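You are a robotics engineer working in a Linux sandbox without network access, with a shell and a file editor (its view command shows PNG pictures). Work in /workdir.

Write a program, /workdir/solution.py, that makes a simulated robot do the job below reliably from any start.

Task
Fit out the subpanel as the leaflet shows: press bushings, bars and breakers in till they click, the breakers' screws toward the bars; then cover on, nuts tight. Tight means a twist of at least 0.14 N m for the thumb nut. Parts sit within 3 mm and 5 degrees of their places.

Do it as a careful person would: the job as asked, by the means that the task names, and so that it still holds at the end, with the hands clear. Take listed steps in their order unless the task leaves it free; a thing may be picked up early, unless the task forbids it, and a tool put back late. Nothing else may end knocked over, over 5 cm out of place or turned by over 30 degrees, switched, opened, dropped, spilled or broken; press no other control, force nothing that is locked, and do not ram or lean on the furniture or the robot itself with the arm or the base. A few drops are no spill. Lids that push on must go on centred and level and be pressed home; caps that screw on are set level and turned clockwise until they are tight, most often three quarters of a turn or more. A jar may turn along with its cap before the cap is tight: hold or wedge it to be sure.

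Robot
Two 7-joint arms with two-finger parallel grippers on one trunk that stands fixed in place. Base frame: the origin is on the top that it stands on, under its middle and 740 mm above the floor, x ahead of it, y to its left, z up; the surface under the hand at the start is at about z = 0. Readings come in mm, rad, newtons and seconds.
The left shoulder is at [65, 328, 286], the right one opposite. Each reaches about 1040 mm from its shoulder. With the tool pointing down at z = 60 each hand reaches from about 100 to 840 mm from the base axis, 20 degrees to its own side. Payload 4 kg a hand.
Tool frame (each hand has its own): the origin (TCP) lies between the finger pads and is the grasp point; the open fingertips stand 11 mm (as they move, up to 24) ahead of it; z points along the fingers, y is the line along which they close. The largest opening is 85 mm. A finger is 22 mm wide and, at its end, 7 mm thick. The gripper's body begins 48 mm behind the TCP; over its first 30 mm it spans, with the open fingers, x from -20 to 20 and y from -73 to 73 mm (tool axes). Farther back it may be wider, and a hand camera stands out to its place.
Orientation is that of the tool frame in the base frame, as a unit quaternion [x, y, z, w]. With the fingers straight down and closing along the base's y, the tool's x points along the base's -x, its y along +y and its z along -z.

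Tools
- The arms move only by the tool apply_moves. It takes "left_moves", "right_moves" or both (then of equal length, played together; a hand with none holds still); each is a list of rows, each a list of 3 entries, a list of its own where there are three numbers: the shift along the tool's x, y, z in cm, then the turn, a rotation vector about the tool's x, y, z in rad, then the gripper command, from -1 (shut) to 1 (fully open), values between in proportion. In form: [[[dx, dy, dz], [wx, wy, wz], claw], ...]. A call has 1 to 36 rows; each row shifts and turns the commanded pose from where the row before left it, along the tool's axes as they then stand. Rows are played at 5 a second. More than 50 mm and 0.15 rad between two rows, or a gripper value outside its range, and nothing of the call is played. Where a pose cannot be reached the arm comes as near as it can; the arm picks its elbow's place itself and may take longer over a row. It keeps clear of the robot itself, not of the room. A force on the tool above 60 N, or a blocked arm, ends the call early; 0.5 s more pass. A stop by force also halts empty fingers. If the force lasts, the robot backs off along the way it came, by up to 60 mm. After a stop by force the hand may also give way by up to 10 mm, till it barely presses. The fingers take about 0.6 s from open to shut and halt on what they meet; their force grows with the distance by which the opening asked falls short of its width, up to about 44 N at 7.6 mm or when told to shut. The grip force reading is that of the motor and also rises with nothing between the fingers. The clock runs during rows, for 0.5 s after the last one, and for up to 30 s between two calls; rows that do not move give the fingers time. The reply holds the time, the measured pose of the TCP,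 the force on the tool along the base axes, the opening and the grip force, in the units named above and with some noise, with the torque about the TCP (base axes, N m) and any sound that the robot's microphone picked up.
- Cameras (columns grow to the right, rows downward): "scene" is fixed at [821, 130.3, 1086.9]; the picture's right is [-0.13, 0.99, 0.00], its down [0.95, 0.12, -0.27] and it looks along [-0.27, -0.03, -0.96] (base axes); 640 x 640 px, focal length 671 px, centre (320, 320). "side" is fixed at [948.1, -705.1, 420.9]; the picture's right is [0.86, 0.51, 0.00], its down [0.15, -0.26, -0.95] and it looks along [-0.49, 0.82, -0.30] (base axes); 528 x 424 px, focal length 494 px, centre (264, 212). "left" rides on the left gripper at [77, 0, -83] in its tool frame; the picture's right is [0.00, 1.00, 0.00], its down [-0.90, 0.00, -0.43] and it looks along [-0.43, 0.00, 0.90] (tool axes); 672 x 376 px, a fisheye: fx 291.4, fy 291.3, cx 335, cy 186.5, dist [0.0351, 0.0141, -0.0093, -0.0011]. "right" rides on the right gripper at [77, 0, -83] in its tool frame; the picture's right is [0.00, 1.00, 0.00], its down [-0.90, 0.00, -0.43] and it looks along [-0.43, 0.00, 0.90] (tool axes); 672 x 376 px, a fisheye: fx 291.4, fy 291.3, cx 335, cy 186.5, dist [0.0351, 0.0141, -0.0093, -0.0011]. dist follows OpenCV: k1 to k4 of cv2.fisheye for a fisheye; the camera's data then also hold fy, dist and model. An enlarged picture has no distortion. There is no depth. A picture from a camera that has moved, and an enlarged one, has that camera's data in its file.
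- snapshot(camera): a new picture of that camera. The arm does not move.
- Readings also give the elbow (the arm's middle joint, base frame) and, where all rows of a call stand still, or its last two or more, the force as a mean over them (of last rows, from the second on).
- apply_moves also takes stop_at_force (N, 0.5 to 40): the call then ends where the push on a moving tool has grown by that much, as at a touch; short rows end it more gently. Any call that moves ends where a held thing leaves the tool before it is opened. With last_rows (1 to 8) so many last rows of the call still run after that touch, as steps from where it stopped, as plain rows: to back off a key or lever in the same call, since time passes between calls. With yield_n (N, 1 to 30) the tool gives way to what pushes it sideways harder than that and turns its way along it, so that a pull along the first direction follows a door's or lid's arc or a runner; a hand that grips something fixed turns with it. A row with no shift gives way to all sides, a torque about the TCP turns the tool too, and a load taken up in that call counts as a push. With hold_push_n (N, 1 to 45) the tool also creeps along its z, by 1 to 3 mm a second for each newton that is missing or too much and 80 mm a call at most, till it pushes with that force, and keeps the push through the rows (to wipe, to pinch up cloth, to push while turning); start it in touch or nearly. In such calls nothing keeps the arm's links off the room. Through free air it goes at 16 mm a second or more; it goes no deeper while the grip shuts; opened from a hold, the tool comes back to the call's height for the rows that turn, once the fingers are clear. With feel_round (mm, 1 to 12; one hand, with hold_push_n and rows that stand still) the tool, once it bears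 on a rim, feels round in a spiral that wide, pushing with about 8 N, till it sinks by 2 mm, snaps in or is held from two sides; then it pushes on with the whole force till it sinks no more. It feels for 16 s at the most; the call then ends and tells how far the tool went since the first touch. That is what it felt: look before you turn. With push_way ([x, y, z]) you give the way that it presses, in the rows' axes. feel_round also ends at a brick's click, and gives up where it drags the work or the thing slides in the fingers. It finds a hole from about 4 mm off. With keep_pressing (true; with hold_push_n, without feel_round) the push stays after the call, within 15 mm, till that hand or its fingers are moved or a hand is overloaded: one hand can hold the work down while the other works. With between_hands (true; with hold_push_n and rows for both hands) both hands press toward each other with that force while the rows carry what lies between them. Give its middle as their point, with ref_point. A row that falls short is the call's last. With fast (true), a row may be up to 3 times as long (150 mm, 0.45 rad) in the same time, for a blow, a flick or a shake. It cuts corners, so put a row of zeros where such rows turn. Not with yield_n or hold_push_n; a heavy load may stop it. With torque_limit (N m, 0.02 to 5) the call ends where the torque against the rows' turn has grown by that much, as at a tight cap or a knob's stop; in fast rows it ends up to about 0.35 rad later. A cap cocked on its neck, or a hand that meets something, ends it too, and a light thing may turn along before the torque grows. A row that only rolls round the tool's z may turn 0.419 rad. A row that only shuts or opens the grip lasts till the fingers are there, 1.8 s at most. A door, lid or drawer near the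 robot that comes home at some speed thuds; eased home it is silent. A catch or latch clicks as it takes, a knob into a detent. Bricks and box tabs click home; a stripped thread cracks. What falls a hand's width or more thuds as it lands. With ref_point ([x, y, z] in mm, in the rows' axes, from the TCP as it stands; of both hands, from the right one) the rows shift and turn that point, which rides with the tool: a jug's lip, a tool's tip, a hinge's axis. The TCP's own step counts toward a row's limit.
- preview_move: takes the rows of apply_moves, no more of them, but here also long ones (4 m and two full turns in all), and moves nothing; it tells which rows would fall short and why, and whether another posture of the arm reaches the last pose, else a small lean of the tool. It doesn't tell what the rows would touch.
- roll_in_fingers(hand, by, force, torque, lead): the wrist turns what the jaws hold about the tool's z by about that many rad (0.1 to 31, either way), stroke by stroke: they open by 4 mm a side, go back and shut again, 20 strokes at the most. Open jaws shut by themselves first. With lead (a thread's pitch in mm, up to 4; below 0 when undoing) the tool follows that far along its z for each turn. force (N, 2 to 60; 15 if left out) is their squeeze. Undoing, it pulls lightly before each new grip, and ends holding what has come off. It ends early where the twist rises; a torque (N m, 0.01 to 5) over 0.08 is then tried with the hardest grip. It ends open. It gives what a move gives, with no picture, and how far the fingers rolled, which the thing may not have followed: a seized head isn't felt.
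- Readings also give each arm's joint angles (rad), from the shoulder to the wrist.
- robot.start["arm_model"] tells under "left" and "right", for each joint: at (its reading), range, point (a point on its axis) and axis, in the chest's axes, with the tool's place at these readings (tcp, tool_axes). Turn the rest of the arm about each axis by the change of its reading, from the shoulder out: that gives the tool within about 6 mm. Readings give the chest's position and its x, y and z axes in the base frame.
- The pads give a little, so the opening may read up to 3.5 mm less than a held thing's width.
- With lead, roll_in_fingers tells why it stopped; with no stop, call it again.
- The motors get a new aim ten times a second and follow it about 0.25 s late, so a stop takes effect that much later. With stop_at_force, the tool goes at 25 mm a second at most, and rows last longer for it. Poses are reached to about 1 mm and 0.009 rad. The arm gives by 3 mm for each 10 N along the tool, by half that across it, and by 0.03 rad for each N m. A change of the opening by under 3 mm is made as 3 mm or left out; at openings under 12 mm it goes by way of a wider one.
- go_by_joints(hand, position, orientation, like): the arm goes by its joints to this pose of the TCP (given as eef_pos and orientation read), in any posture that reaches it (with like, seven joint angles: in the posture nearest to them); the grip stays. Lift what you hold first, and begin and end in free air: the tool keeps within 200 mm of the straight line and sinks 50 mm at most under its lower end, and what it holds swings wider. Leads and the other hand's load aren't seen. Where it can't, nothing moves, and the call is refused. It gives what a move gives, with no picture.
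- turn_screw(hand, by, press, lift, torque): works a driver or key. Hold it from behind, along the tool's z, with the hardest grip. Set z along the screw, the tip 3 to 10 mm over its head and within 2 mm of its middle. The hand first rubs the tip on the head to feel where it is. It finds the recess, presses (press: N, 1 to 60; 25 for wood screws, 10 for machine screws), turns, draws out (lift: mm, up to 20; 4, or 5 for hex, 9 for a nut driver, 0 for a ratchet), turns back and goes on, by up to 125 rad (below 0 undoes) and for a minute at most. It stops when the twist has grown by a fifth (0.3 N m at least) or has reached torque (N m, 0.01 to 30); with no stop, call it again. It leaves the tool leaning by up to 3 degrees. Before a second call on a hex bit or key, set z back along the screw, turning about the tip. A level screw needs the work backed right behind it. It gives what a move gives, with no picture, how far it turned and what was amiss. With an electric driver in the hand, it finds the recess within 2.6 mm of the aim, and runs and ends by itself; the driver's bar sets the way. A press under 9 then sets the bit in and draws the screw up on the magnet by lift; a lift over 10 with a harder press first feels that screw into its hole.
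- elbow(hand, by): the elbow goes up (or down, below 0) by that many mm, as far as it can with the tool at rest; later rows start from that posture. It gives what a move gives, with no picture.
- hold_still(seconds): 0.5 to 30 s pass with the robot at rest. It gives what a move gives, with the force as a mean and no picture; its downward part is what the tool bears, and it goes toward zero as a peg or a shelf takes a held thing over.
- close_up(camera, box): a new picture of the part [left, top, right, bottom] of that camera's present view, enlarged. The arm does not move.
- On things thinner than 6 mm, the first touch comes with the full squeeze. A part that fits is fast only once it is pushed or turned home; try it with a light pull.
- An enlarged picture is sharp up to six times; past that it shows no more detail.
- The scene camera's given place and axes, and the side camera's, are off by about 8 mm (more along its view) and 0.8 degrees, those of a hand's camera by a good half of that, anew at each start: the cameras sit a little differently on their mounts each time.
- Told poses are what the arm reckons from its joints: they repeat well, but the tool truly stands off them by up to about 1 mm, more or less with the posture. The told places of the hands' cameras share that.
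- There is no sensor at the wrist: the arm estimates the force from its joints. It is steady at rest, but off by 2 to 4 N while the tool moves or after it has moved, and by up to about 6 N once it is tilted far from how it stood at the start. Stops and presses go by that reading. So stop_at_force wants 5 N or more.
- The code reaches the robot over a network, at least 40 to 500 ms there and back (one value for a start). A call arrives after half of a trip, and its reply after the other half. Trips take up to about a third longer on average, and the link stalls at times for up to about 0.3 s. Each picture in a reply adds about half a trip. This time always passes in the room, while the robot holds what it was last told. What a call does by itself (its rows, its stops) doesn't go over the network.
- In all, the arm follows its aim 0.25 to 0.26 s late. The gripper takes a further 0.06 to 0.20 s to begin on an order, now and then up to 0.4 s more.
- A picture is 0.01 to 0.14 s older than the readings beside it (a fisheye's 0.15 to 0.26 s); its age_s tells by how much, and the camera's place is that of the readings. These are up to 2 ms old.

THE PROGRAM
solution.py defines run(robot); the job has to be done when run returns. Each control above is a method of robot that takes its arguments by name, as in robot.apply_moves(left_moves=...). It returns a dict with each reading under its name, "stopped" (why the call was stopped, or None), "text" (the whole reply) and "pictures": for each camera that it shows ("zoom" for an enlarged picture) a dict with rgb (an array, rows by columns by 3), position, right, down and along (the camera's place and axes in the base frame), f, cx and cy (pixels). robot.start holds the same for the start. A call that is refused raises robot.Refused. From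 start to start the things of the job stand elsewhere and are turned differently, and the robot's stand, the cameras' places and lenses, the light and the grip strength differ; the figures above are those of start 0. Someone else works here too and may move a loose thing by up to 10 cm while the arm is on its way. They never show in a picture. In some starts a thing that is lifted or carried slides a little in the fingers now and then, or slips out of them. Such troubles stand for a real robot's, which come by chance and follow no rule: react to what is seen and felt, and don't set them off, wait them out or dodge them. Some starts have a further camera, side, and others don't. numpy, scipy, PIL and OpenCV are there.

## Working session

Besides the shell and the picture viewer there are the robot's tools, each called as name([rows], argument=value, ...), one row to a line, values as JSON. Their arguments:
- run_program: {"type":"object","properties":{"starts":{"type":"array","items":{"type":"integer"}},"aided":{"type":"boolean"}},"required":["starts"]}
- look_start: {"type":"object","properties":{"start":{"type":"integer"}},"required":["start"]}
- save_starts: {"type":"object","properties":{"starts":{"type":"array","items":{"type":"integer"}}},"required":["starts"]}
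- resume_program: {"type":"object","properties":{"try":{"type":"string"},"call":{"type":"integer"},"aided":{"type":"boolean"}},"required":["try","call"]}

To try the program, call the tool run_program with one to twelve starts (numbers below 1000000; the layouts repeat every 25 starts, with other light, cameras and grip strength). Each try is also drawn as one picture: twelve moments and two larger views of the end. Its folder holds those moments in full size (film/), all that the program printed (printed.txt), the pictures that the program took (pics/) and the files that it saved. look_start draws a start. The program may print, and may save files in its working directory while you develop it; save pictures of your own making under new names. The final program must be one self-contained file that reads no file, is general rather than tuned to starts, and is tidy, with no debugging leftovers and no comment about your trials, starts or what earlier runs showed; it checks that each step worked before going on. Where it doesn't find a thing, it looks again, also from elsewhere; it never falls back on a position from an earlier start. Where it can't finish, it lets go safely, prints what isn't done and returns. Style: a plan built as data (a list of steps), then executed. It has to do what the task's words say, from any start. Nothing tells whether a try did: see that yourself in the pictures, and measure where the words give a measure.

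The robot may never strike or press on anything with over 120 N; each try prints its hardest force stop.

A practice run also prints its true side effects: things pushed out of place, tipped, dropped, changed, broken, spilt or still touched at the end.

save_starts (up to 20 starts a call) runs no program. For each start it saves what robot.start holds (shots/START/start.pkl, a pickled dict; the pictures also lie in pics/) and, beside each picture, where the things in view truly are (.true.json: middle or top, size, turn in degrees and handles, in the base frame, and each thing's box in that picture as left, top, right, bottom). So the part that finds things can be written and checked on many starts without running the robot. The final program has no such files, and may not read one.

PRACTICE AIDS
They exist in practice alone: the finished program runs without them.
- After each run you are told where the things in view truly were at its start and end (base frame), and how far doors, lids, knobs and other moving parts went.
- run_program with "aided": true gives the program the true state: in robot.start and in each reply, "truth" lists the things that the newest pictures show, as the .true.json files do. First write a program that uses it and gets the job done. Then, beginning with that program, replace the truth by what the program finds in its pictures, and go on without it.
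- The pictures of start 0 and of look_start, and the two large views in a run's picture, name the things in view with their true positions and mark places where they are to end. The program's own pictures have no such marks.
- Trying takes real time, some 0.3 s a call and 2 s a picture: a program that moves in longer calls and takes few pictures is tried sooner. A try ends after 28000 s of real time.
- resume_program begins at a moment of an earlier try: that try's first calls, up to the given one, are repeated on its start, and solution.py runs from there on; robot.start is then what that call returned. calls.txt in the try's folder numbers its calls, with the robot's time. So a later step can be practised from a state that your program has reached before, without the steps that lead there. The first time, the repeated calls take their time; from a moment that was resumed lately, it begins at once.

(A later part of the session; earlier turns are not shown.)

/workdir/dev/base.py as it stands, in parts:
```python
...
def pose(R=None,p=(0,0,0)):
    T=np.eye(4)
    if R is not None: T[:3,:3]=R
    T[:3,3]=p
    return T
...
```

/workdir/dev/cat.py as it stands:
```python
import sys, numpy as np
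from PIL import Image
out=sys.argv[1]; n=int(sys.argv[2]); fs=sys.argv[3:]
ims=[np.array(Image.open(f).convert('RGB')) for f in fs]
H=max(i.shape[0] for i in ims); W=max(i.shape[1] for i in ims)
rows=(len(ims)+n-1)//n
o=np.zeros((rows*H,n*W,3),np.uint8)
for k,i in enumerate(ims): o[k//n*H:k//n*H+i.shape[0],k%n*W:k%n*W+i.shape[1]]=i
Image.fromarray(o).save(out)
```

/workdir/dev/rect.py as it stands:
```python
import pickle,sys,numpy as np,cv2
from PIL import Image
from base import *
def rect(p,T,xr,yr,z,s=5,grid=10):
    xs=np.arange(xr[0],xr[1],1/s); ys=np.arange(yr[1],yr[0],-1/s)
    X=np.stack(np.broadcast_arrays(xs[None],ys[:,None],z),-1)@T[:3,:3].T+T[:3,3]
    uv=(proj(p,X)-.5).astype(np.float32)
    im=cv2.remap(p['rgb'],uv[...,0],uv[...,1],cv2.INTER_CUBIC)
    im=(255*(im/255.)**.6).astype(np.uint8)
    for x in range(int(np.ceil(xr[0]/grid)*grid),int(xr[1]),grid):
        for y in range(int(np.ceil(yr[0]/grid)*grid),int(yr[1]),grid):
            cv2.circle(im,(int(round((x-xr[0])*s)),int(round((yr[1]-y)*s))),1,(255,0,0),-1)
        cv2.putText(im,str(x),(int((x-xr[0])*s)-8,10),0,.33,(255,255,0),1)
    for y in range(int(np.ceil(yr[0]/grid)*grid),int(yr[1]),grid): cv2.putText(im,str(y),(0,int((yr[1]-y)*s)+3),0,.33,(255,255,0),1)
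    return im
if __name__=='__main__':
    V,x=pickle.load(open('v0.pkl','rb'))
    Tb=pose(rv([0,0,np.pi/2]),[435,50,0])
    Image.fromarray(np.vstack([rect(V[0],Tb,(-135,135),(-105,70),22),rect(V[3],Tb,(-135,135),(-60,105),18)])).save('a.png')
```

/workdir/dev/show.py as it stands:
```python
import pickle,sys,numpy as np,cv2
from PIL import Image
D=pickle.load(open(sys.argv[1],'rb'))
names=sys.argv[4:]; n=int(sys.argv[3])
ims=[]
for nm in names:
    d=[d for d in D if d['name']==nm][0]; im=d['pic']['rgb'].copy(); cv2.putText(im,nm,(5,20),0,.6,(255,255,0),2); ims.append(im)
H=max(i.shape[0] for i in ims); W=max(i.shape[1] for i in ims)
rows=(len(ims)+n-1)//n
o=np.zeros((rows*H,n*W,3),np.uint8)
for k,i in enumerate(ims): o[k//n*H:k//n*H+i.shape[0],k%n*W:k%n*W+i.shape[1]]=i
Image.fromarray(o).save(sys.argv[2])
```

```bash
cd /workdir; grep -v "^left_\|^right_\|^chest\|^close_up\|^\.\.\." runs/006_start0/printed.txt | cut -c1-200; cp runs/006_start0/data.pkl dev/d6.pkl; cd dev; cat > g.py <<'E'
from rect import *
D=pickle.load(open('d6.pkl','rb')); ims=[]
for d in D:
    if d['name'] in('gy','gx'): continue
    if d['name'].startswith('g'):
        T=d['left']; 
        F=T@pose(np.array([[0,0,-1],[1,0,0],[0,-1,0]])) if d['name'][1]=='y' else T@pose(np.array([[1,0,0],[0,0,1],[0,-1,0]]))
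        im=rect(d['pic'],F,(-110,110) if d['name'][1]=='x' else (-90,90),(-40,150),0,4); im=(255*np.clip(im/255.*1.8,0,1)).astype(np.uint8)
        Image.fromarray(im).save('t_'+d['name']+'.png'); print(d['name'])
E
python3 g.py; python3 cat.py a.png 3 t_g*.png
```

```text
want [-0.768  0.06   0.     1.724  0.     1.358  2.339]
go_by_joints 4.1s [] None
   err [0.2 0.1 0. ] [-0.24 -0.08 -0.08] [-0.681, 0.056, 0.094, 1.728, -0.007, 1.354, 2.347]
want [ 0.699  1.033 -0.015  0.119  0.02   1.989  0.344]
REFUSED it found no way there; nothing moved
apply_moves 2.3s [] None
47.2 5.8
apply_moves 1.8s [] None
25.4 7.4
apply_moves 1.2s [] None
10.5 8.8
apply_moves 3.0s [] None
   err [-119.3  203.2    8.6] [ -0.33  -0.22 -78.7 ] [3.053, -1.004, 1.23, 1.183, 1.117, 2.049, 3.061] F [0.8, 0.5, -1.4] 85.0
want [ 0.577  0.548 -0.     1.407 -0.     1.187 -0.577]
go_by_joints 13.8s [] None
   err [-0.15  0.3   0.02] [ 0.23 -0.   -0.11] [0.592, 0.548, 0.021, 1.405, -0.009, 1.189, -0.571]
want [ 0.397  1.321  0.066  0.109 -0.295  2.19  -0.476]
REFUSED it found no way there; nothing moved
want [ 0.561  0.153 -0.     2.103 -0.211  0.467  0.393]
go_by_joints 3.4s [] None
   err [ 0.29  0.21 -0.13] [0.22 0.02 0.09] [0.517, 0.155, -0.052, 2.101, -0.18, 0.464, 0.361]
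want [ 0.722  0.526 -0.     1.445 -0.     1.171  0.849]
go_by_joints 4.8s [] None
   err [-0.1  -0.35 -0.58] [-0.16  0.   -0.16] [0.695, 0.531, -0.045, 1.442, 0.024, 1.173, 0.826]
want [ 1.02   1.292 -0.234  0.379  0.557  2.082  0.553]
REFUSED it found no way there; nothing moved
want [ 0.565  0.467 -0.     1.541 -0.184  1.179  1.865]
go_by_joints 5.2s [] None
   err [0.06 0.16 0.42] [ 0.02 -0.07 -0.35] [0.534, 0.468, -0.047, 1.539, -0.161, 1.176, 1.84]
want [ 0.528  0.429  0.     1.609 -0.     1.104 -1.75 ]
go_by_joints 13.4s [] None
   err [0.06 0.6  0.12] [ 0.23 -0.12  0.11] [0.545, 0.429, 0.026, 1.606, -0.014, 1.11, -1.733]
elbow 3.2s [] None
time_s: 54.8
[1.251, 0.665, 1.216, 1.634, -0.641, 1.309, -1.145]
[[ -0.    -1.     0.   480.  ]
 [ -0.71   0.    -0.71   0.  ]
 [  0.71  -0.    -0.71 300.  ]
 [  0.     0.     0.     1.  ]]
[[ -0.    -1.     0.   480.  ]
 [ -0.71   0.     0.71 -77.78]
 [ -0.71   0.    -0.71 377.78]
 [  0.     0.     0.     1.  ]]
want [ 0.256  0.394 -0.     1.696 -0.916  1.04   1.799]
go_by_joints 11.5s [] None
   err [ 0.4 -0.3  0. ] [-0.09  0.08 -0.21] [0.237, 0.396, -0.024, 1.691, -0.908, 1.037, 1.791]
want [ 0.077  0.291  0.     1.579 -0.818  1.308 -1.408]
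go_by_joints 12.6s [] None
   err [-0.3  -0.22  0.02] [ 0.03 -0.08 -0.36] [0.07, 0.29, -0.009, 1.581, -0.819, 1.306, -1.401]
preview_move 0.5s [] None
every row is in reach
apply_moves 1.4s [] None
time_s: 77.7
right joints allow a turn about the tool's z of: [1.745, -6.109]
   err [ 0.2   0.36 -0.66] [-0.25 -0.    0.45] [0.145, 0.344, -0.042, 1.651, -0.852, 1.148, -1.393] F [1.6, -1.2, -0.1] 55.4
snapshot 1.2s ['right'] None
gy85
gy47
gy25
gy10
gxz
```

View /workdir/dev/a.png

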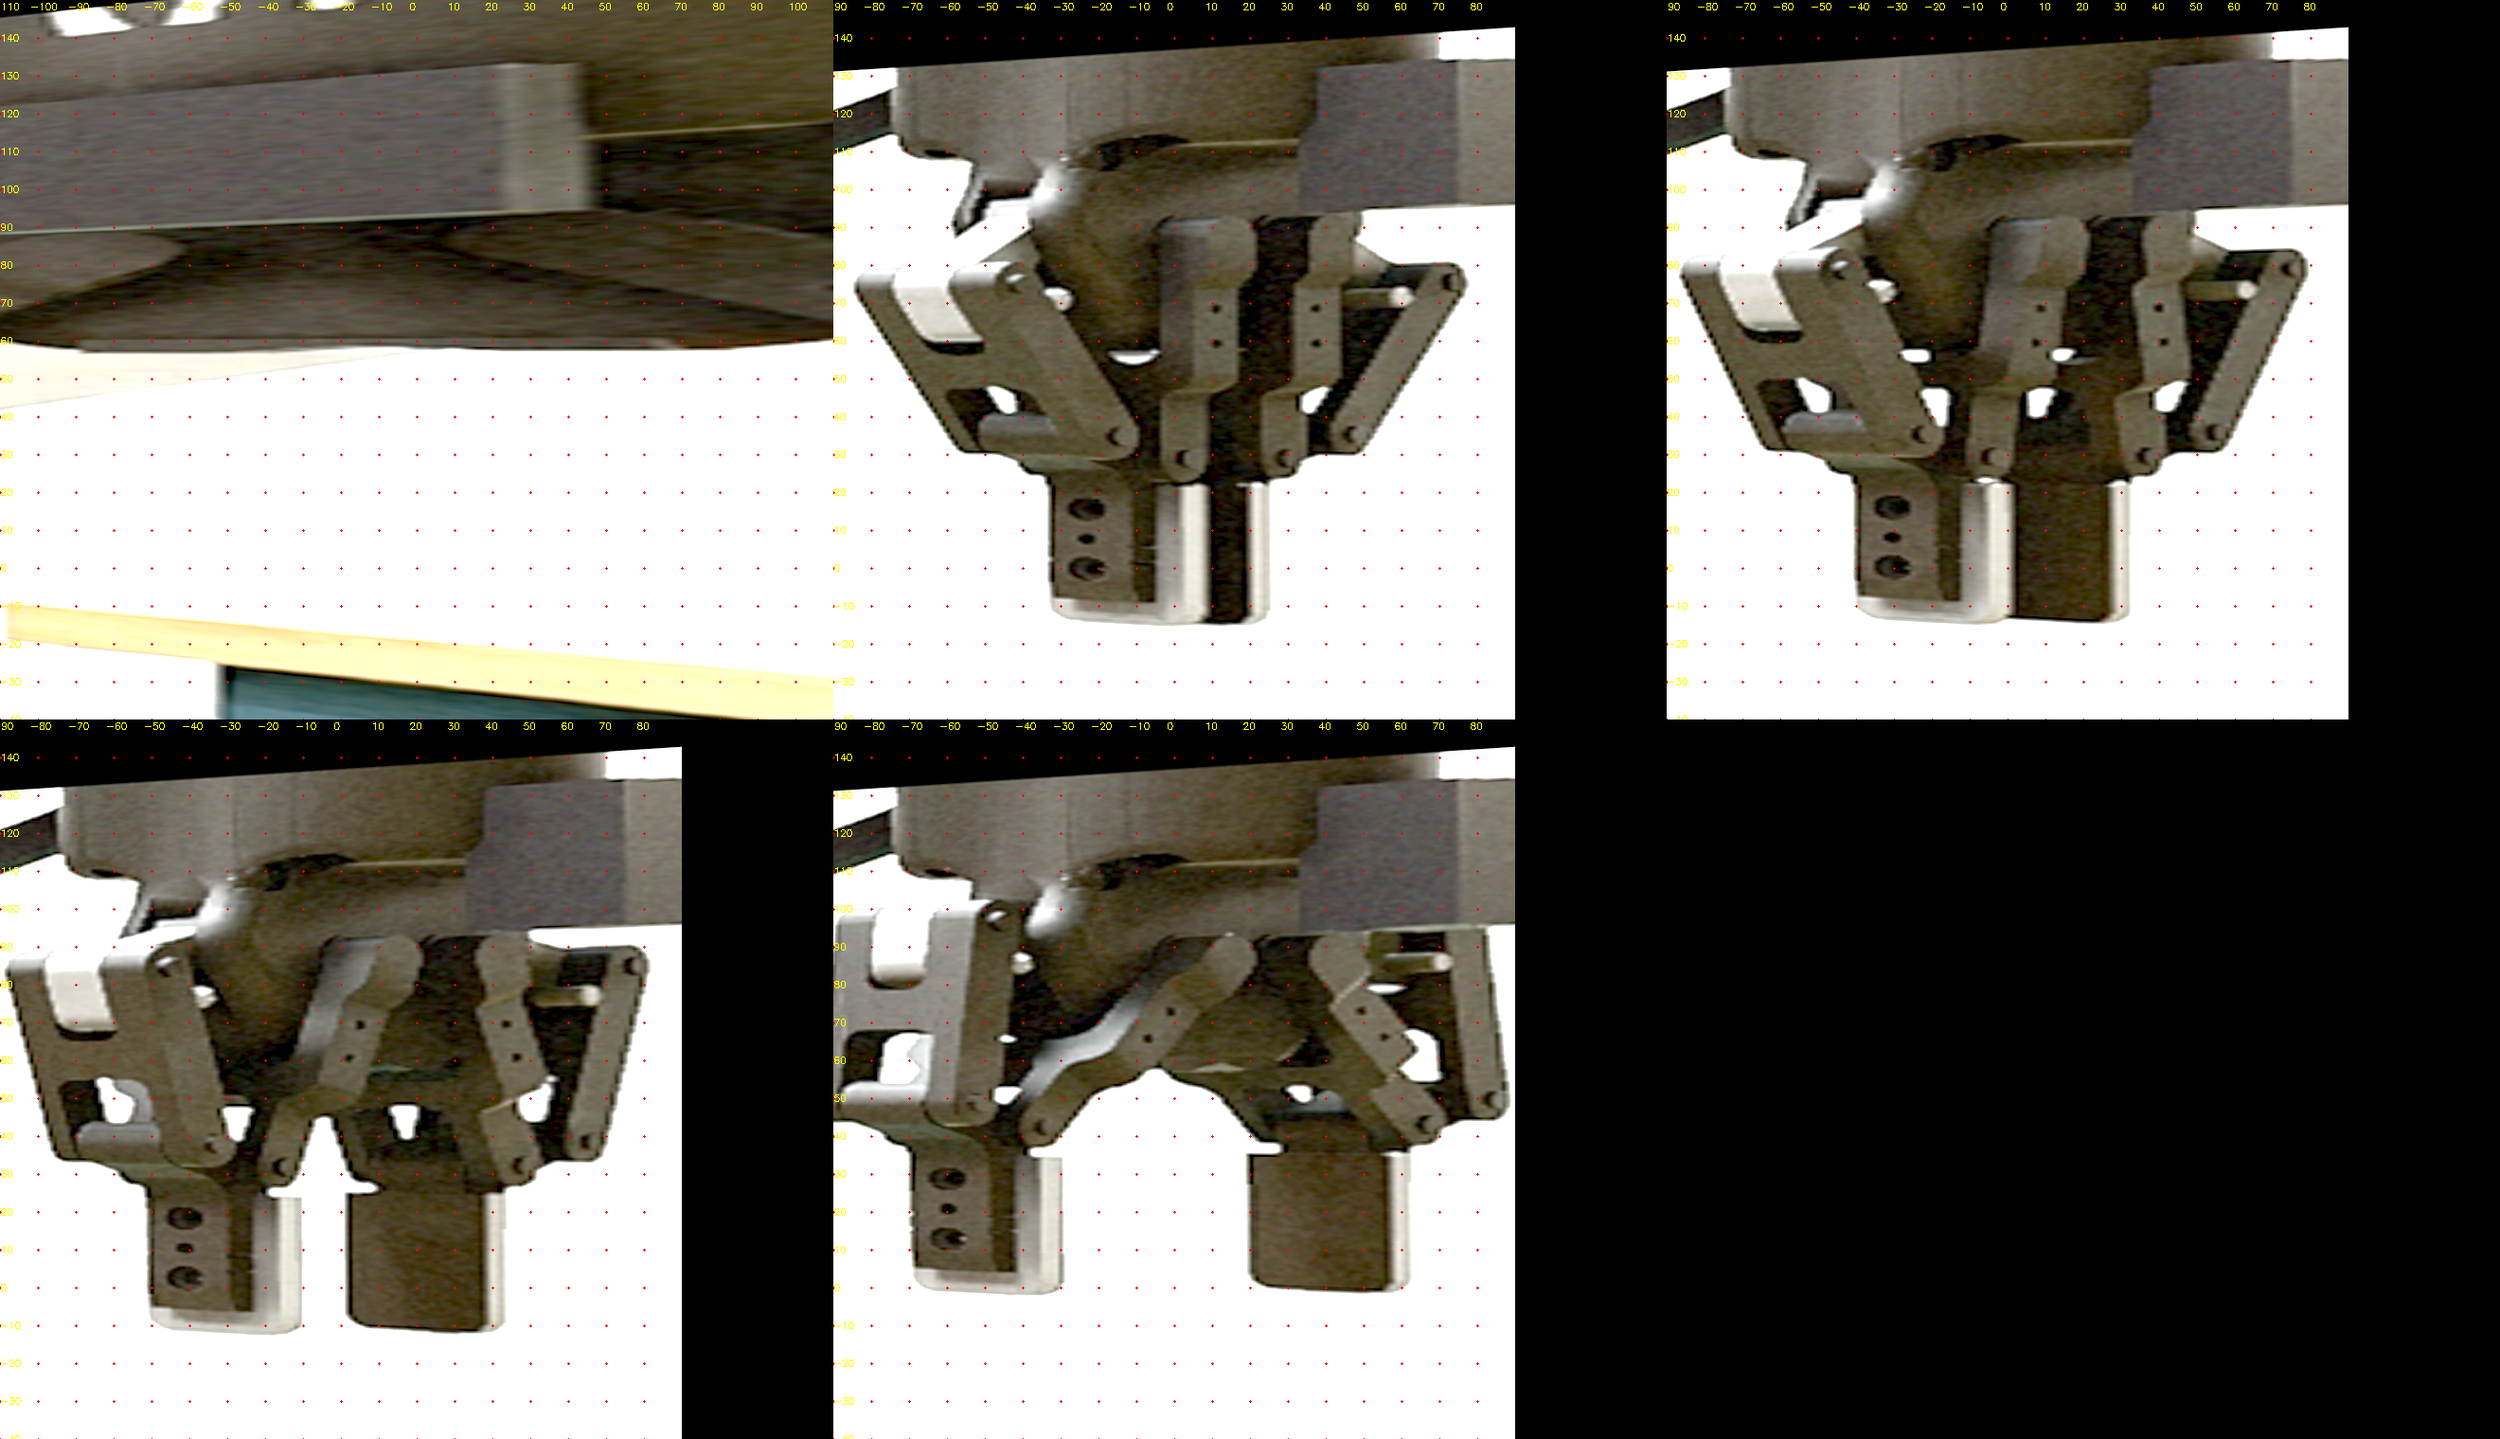

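```bash
cd /workdir/dev; python3 show.py d6.pkl a.png 3 hand hand2 box2 box3 boxa0 boxb3
```

```text
(no output)
```

View /workdir/dev/a.png

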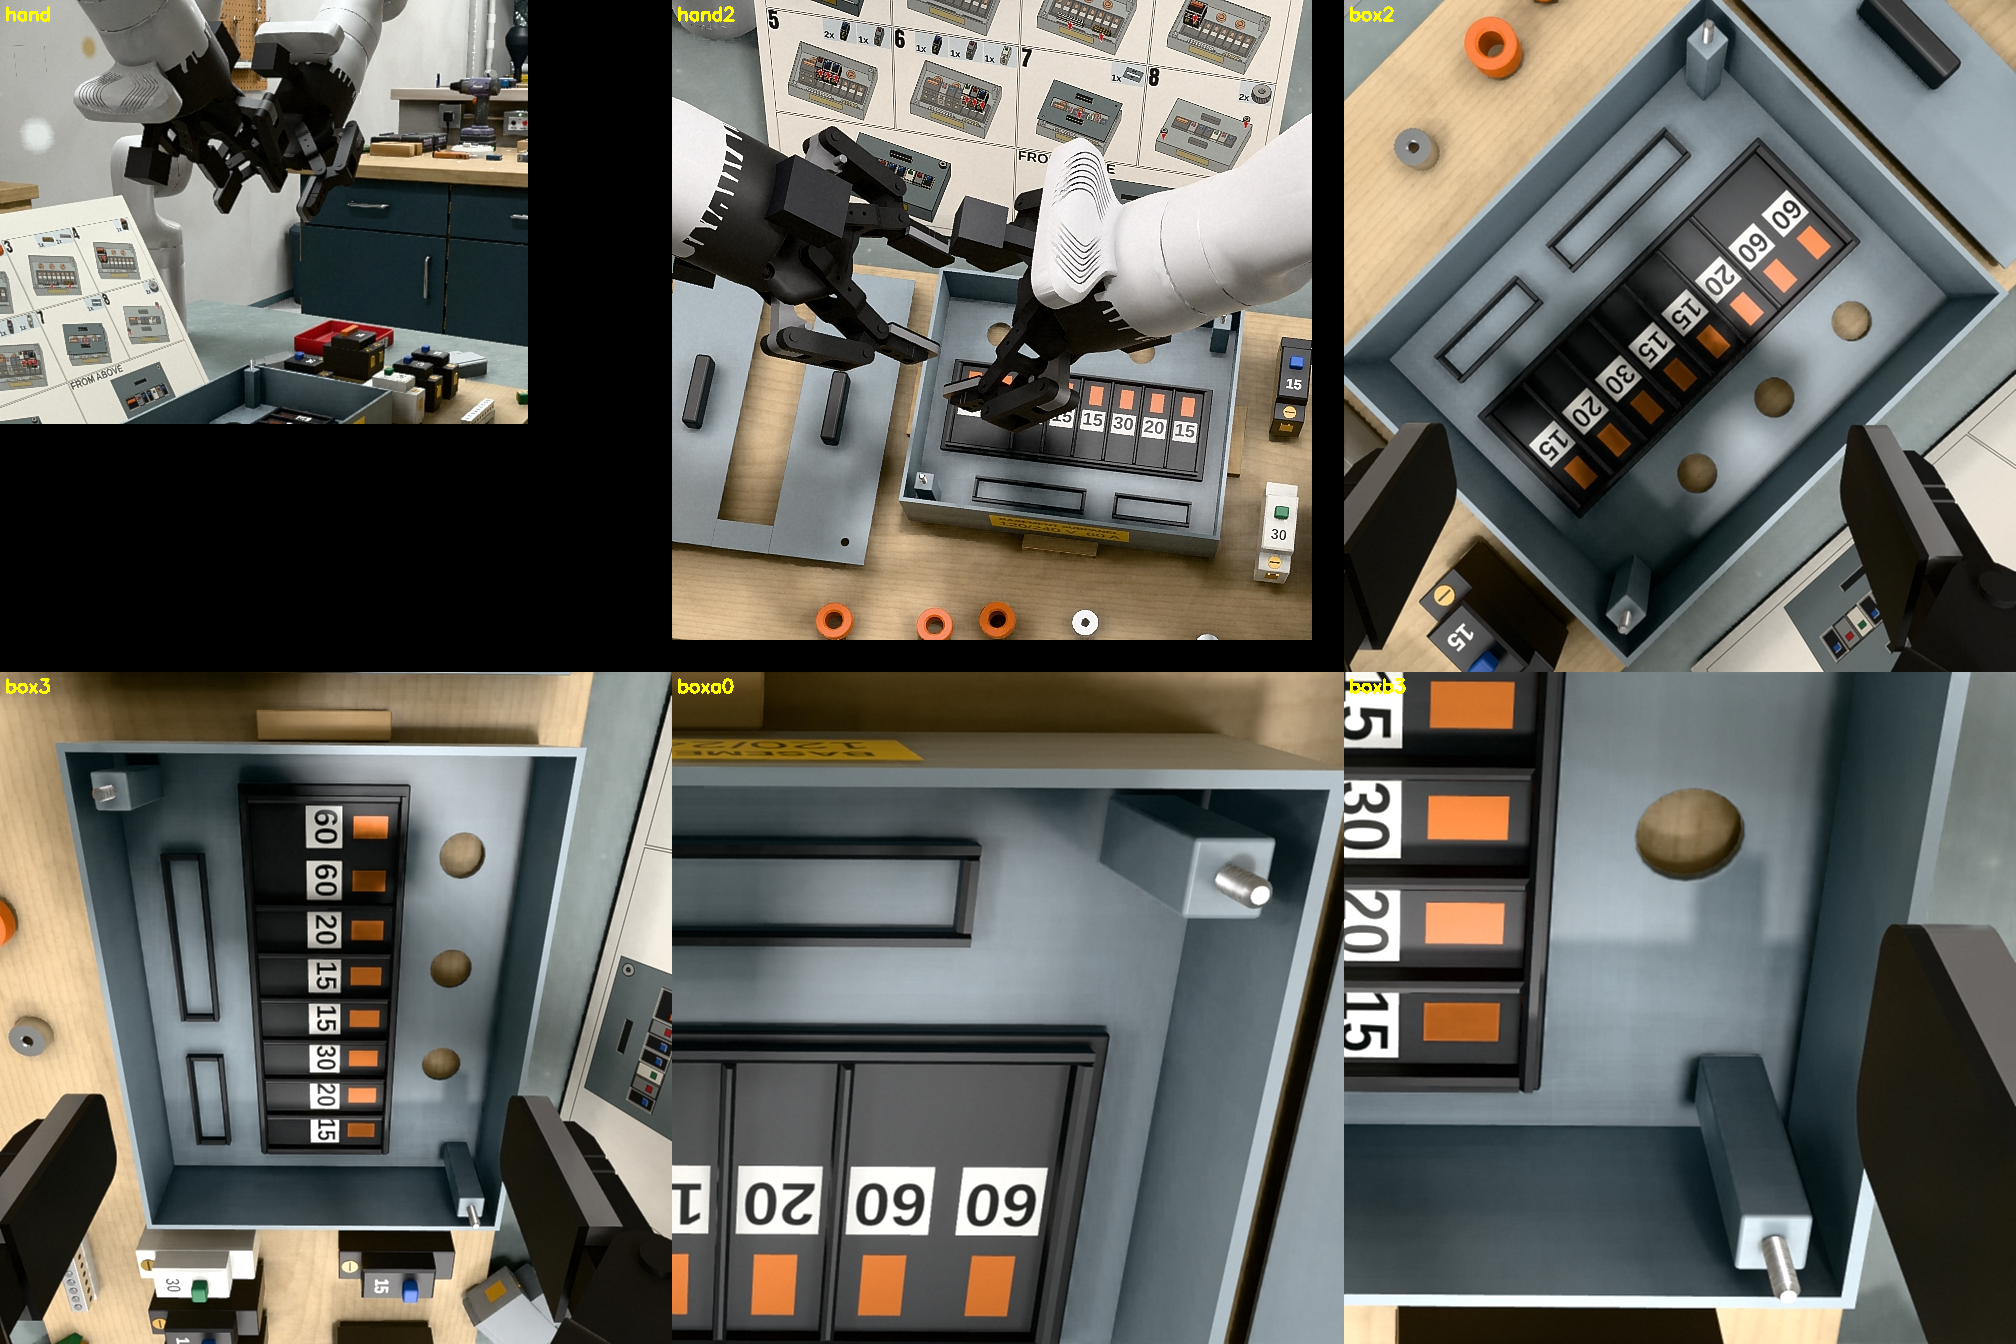

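```bash
mkdir -p /workdir/dev/src; cd /workdir/dev; cat > src/a_geom.py <<'E'
"""Fits out the subpanel: bushings, bars, breakers, cover, thumb nuts.

Parts are found by fitting their known shapes to the edges in the pictures.  A part that lies on
its side is turned upright by passing it from one hand to the other.  Units: mm, rad, N.
"""
from dataclasses import dataclass, field
from functools import lru_cache
from itertools import product

import cv2
import numpy as np
from scipy.spatial.transform import Rotation

X, Y, Z = np.eye(3)
DEG = np.pi / 180


# ---------------------------------------------------------------- geometry

def turn(vector):
    return cv2.Rodrigues(np.asarray(vector, float))[0]


def turn_of(matrix):
    return Rotation.from_matrix(matrix[:3, :3]).as_rotvec()


def pose(place=(0, 0, 0), axes=None):
    out = np.eye(4)
    out[:3, 3] = place
    if axes is not None:
        out[:3, :3] = axes
    return out


def spin(vector):
    return pose(axes=turn(vector))


def inverse(frame):
    return pose(-frame[:3, :3].T @ frame[:3, 3], frame[:3, :3].T)


def carry(frame, points):
    return np.asarray(points, float) @ frame[:3, :3].T + frame[:3, 3]


def shifted(frame, by):
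    return pose(by) @ frame


def unit(vectors):
    return vectors / (np.linalg.norm(vectors, axis=-1, keepdims=True) + 1e-12)


def gap(a, b):
    """Distance and angle between two frames."""
    cosine = (np.trace(a[:3, :3].T @ b[:3, :3]) - 1) / 2
    return np.linalg.norm(a[:3, 3] - b[:3, 3]), np.arccos(np.clip(cosine, -1, 1))


def heading(vector):
    return np.arctan2(vector[1], vector[0])


def rectangle(x0, x1, y0, y1, z, inset=0.0):
    x0, x1, y0, y1 = x0 + inset, x1 - inset, y0 + inset, y1 - inset
    return np.array([[x0, y0, z], [x1, y0, z], [x1, y1, z], [x0, y1, z]], float)


def circle(x, y, radius, z, count=20):
    angles = np.arange(count) * 2 * np.pi / count
    return np.c_[x + radius * np.cos(angles), y + radius * np.sin(angles), np.full(count, z)]


class Shape:
    """Convex solids with sample points on their edges and on their coloured faces."""

    def __init__(self, spacing=2.5):
        self.spacing = spacing
        self.solids, self.boxes, self.corners = [], [], []
        self._edges, self._patches = [], []

    def edge(self, a, b, left, right, smooth=False):
        count = max(1, int(np.linalg.norm(b - a) / self.spacing + 0.37))
        for share in (np.arange(count) + 0.5) / count:
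            self._edges.append(np.r_[a + share * (b - a), unit(b - a), left, right, smooth])

    def outline(self, ring, normal=Z):
        for a, b in zip(ring, np.roll(ring, -1, 0)):
            self.edge(a, b, normal, normal)
        return self

    def patch(self, colour, points, normal):
        self._patches += [(colour, np.r_[point, normal]) for point in np.atleast_2d(points)]
        return self

    def loft(self, rings, edges=True, foot=True):
        """A convex solid through level rings, listed from the bottom up."""
        rings = np.array(rings)
        ahead = np.roll(rings, -1, 1)
        sides = unit(np.cross((ahead - rings)[:-1], rings[1:] - rings[:-1]))
        count = rings.shape[1]
        normals = np.r_[sides.reshape(-1, 3), [-Z, Z]]
        points = np.r_[rings[:-1].reshape(-1, 3), rings[[0, -1], 0]]
        self.solids.append(np.c_[normals, (normals * points).sum(1)])
        self.corners.append(rings.reshape(-1, 3))
        self.boxes.append((rings.min((0, 1)), rings.max((0, 1))))
        if edges:
            faces = np.r_[np.tile(-Z, (1, count, 1)), sides, np.tile(Z, (1, count, 1))]
            for level, k in product(range(len(rings)), range(count)):
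                if level or foot:
                    self.edge(rings[level, k], ahead[level, k], faces[level, k], faces[level + 1, k])
                if level and rings[level, k, 2] - rings[level - 1, k, 2] > self.spacing:
                    self.edge(rings[level - 1, k], rings[level, k], sides[level - 1, k - 1],
                              sides[level - 1, k], count > 4)
        return self

    def block(self, x0, x1, y0, y1, z0, z1, below=0.0, above=0.0, **options):
        levels = [(z0, below)] + [(z0 + below, 0)] * (below > 0) + [(z1 - above, 0)] * (above > 0)
        return self.loft([rectangle(x0, x1, y0, y1, *level) for level in levels + [(z1, above)]], **options)

    def drum(self, x, y, radius, z0, z1, above=0.0, **options):
        levels = [(radius, z0)] + [(radius, z1 - above)] * (above > 0) + [(radius - above, z1)]
        return self.loft([circle(x, y, *level) for level in levels], **options)

    def done(self):
        table = np.array(self._edges).reshape(-1, 13)
        self.points, self.tangents, self.left, self.right = (table[:, k:k + 3] for k in (0, 3, 6, 9))
        self.smooth = table[:, 12] > 0
        self.colours = [colour for colour, _ in self._patches]
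        self.patches = np.array([row for _, row in self._patches]).reshape(-1, 6)
        self.corners = np.concatenate(self.corners)
        self.boxes = np.array(self.boxes)
        self.low, self.high = self.corners.min(0), self.corners.max(0)
        self.middle, self.radius = (self.low + self.high) / 2, np.linalg.norm(self.high - self.low) / 2
        return self

    def hides(self, frame, eye, points, margin=0.0):
        """Which of the points cannot be seen from the eye because this shape stands in the way."""
        back = inverse(frame)
        start, rays = carry(back, points), carry(back, eye) - carry(back, points)
        lengths = np.linalg.norm(rays, axis=1)
        rays /= lengths[:, None]
        hidden = np.zeros(len(start), bool)
        near = np.flatnonzero(np.linalg.norm(np.cross(self.middle - start, rays), axis=1) < self.radius + margin)
        for planes in self.solids if len(near) else ():
            room = planes[:, 3] + margin - 0.15 - start[near] @ planes[:, :3].T
            rate = rays[near] @ planes[:, :3].T + 1e-12
            enter = np.where(rate < 0, room / rate, 0).max(1)
            leave = np.where(rate > 0, room / rate, np.inf).min(1)
            hidden[near] |= (np.maximum(enter, 0) < leave) & (enter < lengths[near])
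        return hidden

    def clearance(self, frame, points):
        """Distance of each point from the boxes round the solids; below zero inside."""
        local = carry(inverse(frame), points)[:, None]
        outside = np.maximum(self.boxes[:, 0] - local, local - self.boxes[:, 1])
        return (np.linalg.norm(np.maximum(outside, 0), axis=2) + np.minimum(outside.max(2), 0)).min(1)
E
cat > src/c_vision.py <<'E'
# ---------------------------------------------------------------- fitting shapes to pictures

class View:
    """One pinhole picture.  `mounts` holds the correction of each camera's told place."""

    def __init__(self, camera, picture, mounts, screens=()):
        self.camera, self.mounts, self.screens = camera, mounts, list(screens)
        self.told = pose(picture["position"], np.c_[picture["right"], picture["down"], picture["along"]])
        self.told[:3, :3] = turn(turn_of(self.told))
        self.focal, self.centre = float(picture["f"]), np.array([picture["cx"], picture["cy"]], float) - 0.5
        self.rgb = picture["rgb"]
        self.size = np.array(self.rgb.shape[1::-1])
        self.tones = cv2.GaussianBlur(np.log(self.rgb.astype(np.float32) + 40), (0, 0), 0.8)

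    @property
    def frame(self):
        return self.told @ self.mounts[self.camera]

    def project(self, points):
        local = carry(inverse(self.frame), points)
        depth = np.maximum(local[..., 2], 1.0)
        return self.centre + self.focal * local[..., :2] / depth[..., None], depth

    def ground(self, pixels, height):
        frame = self.frame
        rays = np.c_[(np.atleast_2d(pixels) - self.centre) / self.focal, np.ones(len(np.atleast_2d(pixels)))]
        rays = rays @ frame[:3, :3].T
        return frame[:3, 3] + rays * ((height - frame[2, 3]) / rays[:, 2:])

    def shows(self, points, others=(), border=4):
        pixels, _ = self.project(points)
        seen = ((pixels > border) & (pixels < self.size - 1 - border)).all(1)
        eye = self.frame[:3, 3]
        for shape, frame, margin in self.screens + list(others):
            index = np.flatnonzero(seen)
            seen[index] = ~shape.hides(frame, eye, points[index], margin)
        return seen


def sample(image, pixels):
    grid = pixels.reshape(len(pixels), -1, 2).astype(np.float32)
    values = cv2.remap(image, grid, None, cv2.INTER_LINEAR, borderMode=cv2.BORDER_REPLICATE)
    return values.reshape(pixels.shape[:-1] + image.shape[2:])


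def visible_edges(view, shape, frame, others=()):
    """Indices of the edge samples that the view can show."""
    sight = unit(carry(inverse(frame), view.frame[:3, 3]) - shape.points)
    left, right = (shape.left * sight).sum(1), (shape.right * sight).sum(1)
    facing = np.where(shape.smooth, left * right < 0, np.maximum(left, right) > 0.03)
    index = np.flatnonzero(facing & (np.abs((shape.tangents * sight).sum(1)) < 0.95))
    return index[view.shows(carry(frame, shape.points[index]), [(shape, frame, 0.0), *others])]


def match_edges(view, shape, frame, index, reach):
    """Looks across each sample for the picture's edge, `reach` mm at most to either side.

    Gives the points, the direction in which each is measured, its offset in mm and its strength.
    """
    points = carry(frame, shape.points[index])
    pixels, depth = view.project(points)
    along = unit(view.project(points + 0.1 * shape.tangents[index] @ frame[:3, :3].T)[0] - pixels)
    across = along[:, ::-1] * [-1, 1]
    scale = view.focal / np.median(depth)
    span = max(reach * scale, 1.5)
    steps = np.arange(-int(span) - 3, int(span) + 4)
    width = max(1.0, 0.7 * scale) * np.array([-1, 0, 1])
    grid = (pixels[:, None, None] + steps[:, None, None] * across[:, None, None]
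            + width[:, None] * along[:, None, None])
    profile = sample(view.tones, grid).mean(2)
    slope = np.linalg.norm(profile[:, 2:] - profile[:, :-2], axis=2)
    before, middle, after = slope[:, :-2], slope[:, 1:-1], slope[:, 2:]
    offsets = steps[2:-2] + np.clip((after - before) / (4 * middle - 2 * after - 2 * before + 1e-6), -0.5, 0.5)
    strength = np.where((middle >= before) & (middle > after), middle ** 2 / (middle ** 2 + 0.08 ** 2), 0)
    best = np.arange(len(index)), (strength * np.exp(-2 * (offsets / span) ** 2)).argmax(1)
    local = np.c_[across, -(across * (pixels - view.centre)).sum(1) / view.focal]
    return points, local @ view.frame[:3, :3].T, offsets[best] * depth / view.focal, strength[best]


def weights(offsets, strength, reach):
    return strength / (1 + (offsets / (0.4 * reach)) ** 2) ** 2


def nudged(frame, pivot, step):
    return pose(pivot + step[:3]) @ spin(step[3:]) @ pose(-pivot) @ frame
E
cat > fitdims.py <<'E'
import pickle,json,sys
from PIL import Image
for f in ('a_geom','c_vision'): exec(open(f'src/{f}.py').read())
def finger(w):
    s=Shape(); tip=np.sqrt(57.5**2-(37-(85.4-w)/2)**2)-33
    for g in (1,-1):
        a,b=sorted((g*w/2,g*(w/2+13))); s.block(-11,11,a,b,tip-38,tip,edges=False)
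        a,b=sorted((g*(w/2-5),g*(w/2+32))); s.block(-20,20,a,b,tip-80,tip-38,edges=False)
    return s.done()
def load(files,mounts,names=None):
    V={}
    for f in files:
        for d in pickle.load(open(f,'rb')):
            sc=[(finger(85),d[d['cam']],6)] if d['cam'] in('left','right') else []
            V[d['name']]=View(d['cam'],d['pic'],mounts,sc)
    return V
def draw(v,shape,frame,others=(),up=1,gam=.6):
    im=(255*(cv2.resize(v.rgb,None,fx=up,fy=up,interpolation=cv2.INTER_CUBIC)/255.)**gam).astype(np.uint8)
    i=visible_edges(v,shape,frame,others); uv=v.project(carry(frame,shape.points[i]))[0]
    for u in (uv+.5)*up-.5: cv2.circle(im,tuple(np.round(u*16).astype(int)),12,(255,0,0),-1,cv2.LINE_AA,4)
    return im
def fitdims(build,dims,free,items,mounts,cams,reaches,viewerr=0.4,fixpose=None):
    """items: list of [frame, views]"""
    names=list(free); per={id(v):np.zeros(6) for it in items for v in it[1]}; told={id(v):v.told.copy() for it in items for v in it[1]}
    keys=list(per); d0=dict(dims)
    for reach in reaches:
        sh=build(dims); dP=[(build({**dims,n:dims[n]+1e-3}).points-sh.points)/1e-3 for n in names]
        nd=len(names); N=nd+6*len(items)+6*len(cams)+6*len(keys); H=np.zeros((N,N)); g=np.zeros(N); rs=[]
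        for k,it in enumerate(items):
            F=it[0]
            for v in it[1]:
                i=visible_edges(v,sh,F); P,m,o,s=match_edges(v,sh,F,i,reach); w=weights(o,s,reach)*.2/.3**2
                J=np.zeros((len(i),N))
                for a in range(nd): J[:,a]=(dP[a][i]@F[:3,:3].T*m).sum(1)
                J[:,nd+6*k:nd+6*k+6]=np.c_[m,np.cross(P-F[:3,3],m)]
                C=v.frame; Jc=-np.c_[m@C[:3,:3],np.cross(P-C[:3,3],m)@C[:3,:3]]
                if v.camera in cams: a=nd+6*len(items)+6*cams.index(v.camera); J[:,a:a+6]=Jc
                a=N-6*len(keys)+6*keys.index(id(v)); J[:,a:a+6]=Jc
                H+=J.T@(J*w[:,None]); g+=J.T@(w*o); rs.append(np.sqrt((w*o*o).sum()/w.sum()))
        pr=np.r_[np.full(nd,.3),np.tile(fixpose if fixpose is not None else np.r_[[.01]*3,[10]*3],len(items)),np.tile([.05]*3+[1e4]*3,len(cams)),np.tile([1/viewerr**2]*3+[1/(viewerr/400)**2]*3,len(keys))]
        x0=np.r_[np.zeros(N-6*len(keys)),np.concatenate([per[k] for k in keys])]
        x=np.linalg.solve(H+np.diag(pr),g-pr*x0)
        for a,n in enumerate(names): dims[n]+=x[a]
        for k,it in enumerate(items):
            it[0]=nudged(it[0],it[0][:3,3],x[nd+6*k:nd+6*k+6])
        for k,c in enumerate(cams):
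            a=nd+6*len(items)+6*k; mounts[c]=mounts[c]@pose(x[a:a+3],turn(x[a+3:a+6]))
        for v in {id(v):v for it in items for v in it[1]}.values():
            a=N-6*len(keys)+6*keys.index(id(v)); per[id(v)]+=x[a:a+6]; e=per[id(v)]; v.told=told[id(v)]@pose(e[:3],turn(e[3:]))
    print({n:round(float(dims[n]),2) for n in names}); print('rms',np.round(rs,2))
    for it in items: print(it[0][:3,3].round(2),(turn_of(it[0])/DEG).round(2))
    for c in cams: print(c,mounts[c][:3,3].round(2),(turn_of(mounts[c])*1000).round(1))
    print('per view',np.round([np.linalg.norm(per[k][:3]) for k in keys],2))
E
cat > fbox.py <<'E'
from fitdims import *
mounts={'left':pose([6.85,1.85,-4.02],turn([-.008,0,-.0066]))@pose([0,2,4]),'scene':pose([1.8,-1.4,7],turn([.002,.011,.0016])),'right':np.eye(4),'side':np.eye(4)}
V=load(['d5.pkl','d6.pkl'],mounts)
d=dict(pitch=25.4,zl=11,tw=5,t0=15,t1=31,lw=9.7,l0=-7.5,l1=10,wx=125,wy=100,ix=122,iy=97,zw=54,zf=5,hr=11,hx=-15,hp=60,hy=69,px=110,py=85,pw=7,zp=54,plx=109,ply=40,nx=-30,gx=70,by=-69,nl=45.5,gl=31.5,bw=10.5,zh=10,sr=2.5,zs=69,cy=0)
def build(d,level=2):
    s=Shape(2.5); g=type('g',(),d)
    for k in range(8):
        x=(k-3.5)*g.pitch; s.outline(rectangle(x-g.tw,x+g.tw,g.t0,g.t1,g.zl)).outline(rectangle(x-g.lw,x+g.lw,g.l0,g.l1,g.zl))
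    s.outline(rectangle(-g.wx,g.wx,-g.wy,g.wy,g.zw)).outline(rectangle(-g.ix,g.ix,-g.iy,g.iy,g.zw))
    for sg in(1,-1):
        s.block(*sorted((sg*g.ix,sg*g.wx)),-g.wy,g.wy,0,g.zw,edges=False); s.block(-g.wx,g.wx,*sorted((sg*g.iy,sg*g.wy)),0,g.zw,edges=False)
        if level>0:
            s.block(sg*g.px-g.pw,sg*g.px+g.pw,sg*g.py-g.pw,sg*g.py+g.pw,g.zf,g.zp); s.drum(sg*g.px,sg*g.py,g.sr,g.zp,g.zs,above=.8,foot=False)
    if level>0:
        s.outline(rectangle(-g.ix,g.ix,-g.iy,g.iy,g.zf))
        for k in(-1,0,1): s.outline(circle(g.hx+k*g.hp,g.hy,g.hr,g.zf))
        s.block(-g.plx,g.plx,g.cy-g.ply,g.cy+g.ply,g.zf,g.zl)
        s.block(g.nx-g.nl,g.nx+g.nl,g.by-g.bw,g.by+g.bw,g.zf,g.zh); s.block(g.gx-g.gl,g.gx+g.gl,g.by-g.bw,g.by+g.bw,g.zf,g.zh)
    return s.done()
vs=[V[n] for n in('box0','box2','box3','box5','box6','boxa0','boxb0','boxa3','boxb3','scenebox')]
items=[[pose([435,50,14],turn(Z*np.pi/2)),vs]]
fix=np.array([.01,.01,1e4,10,10,10])
fitdims(lambda d:build(d,0),d,'pitch zl tw t0 t1 lw l0 l1 zw'.split(),items,mounts,['left','scene'],[4,4,3,3,2,2,1.5],fixpose=fix,viewerr=.1)
fitdims(build,d,[k for k in d],items,mounts,['left','scene'],[3,3,2,2,1.5,1.5,1,1,.7,.7],fixpose=fix)
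pickle.dump((mounts,d,items[0][0],{n:v.told for n,v in V.items()}),open('boxfit.pkl','wb'))
Image.fromarray(np.hstack([draw(V[n],build(d),items[0][0],up=1.5) for n in('box2','boxa0')])).save('a.png')
E
time python3 fbox.py
```

```text
{'pitch': 25.3, 'zl': 8.78, 'tw': 5.23, 't0': 14.9, 't1': 31.02, 'lw': 9.61, 'l0': -7.25, 'l1': 9.82, 'zw': 50.3}
rms [0.31 0.27 0.25 0.3  0.2  0.33 0.27 0.21 0.29 0.18]
[434.47  49.86  14.  ] [ 0.45  0.87 89.66]
left [5.91 0.67 3.2 ] [-12.5   3.5   1.3]
scene [ 5.86  1.4  -4.75] [1.5 6.9 8.8]
per view [0.42 0.56 0.15 0.47 0.36 0.41 0.19 0.1  0.1  0.  ]
{'pitch': 25.3, 'zl': 8.88, 'tw': 5.12, 't0': 15.13, 't1': 31.25, 'lw': 9.59, 'l0': -7.0, 'l1': 10.08, 'wx': 124.74, 'wy': 100.16, 'ix': 121.62, 'iy': 96.97, 'zw': 51.31, 'zf': 4.47, 'hr': 11.03, 'hx': -14.54, 'hp': 59.68, 'hy': 68.25, 'px': 109.87, 'py': 84.44, 'pw': 7.29, 'zp': 55.57, 'plx': 107.54, 'ply': 39.16, 'nx': -29.72, 'gx': 69.84, 'by': -68.81, 'nl': 45.4, 'gl': 31.21, 'bw': 10.07, 'zh': 9.25, 'sr': 2.57, 'zs': 69.16, 'cy': 1.55}
rms [0.18 0.12 0.11 0.15 0.13 0.13 0.13 0.11 0.13 0.1 ]
[434.55  50.    14.  ] [ 0.46  0.36 90.42]
left [6.48 1.51 2.73] [-10.2   2.2 -13.5]
scene [ 4.66 -6.83 -3.59] [-4.9  9.2 -5.2]
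per view [1.35 0.38 0.78 0.37 0.63 0.54 0.24 0.32 0.1  0.02]
real	0m19.906s
user	0m22.682s
sys	0m0.495s
```

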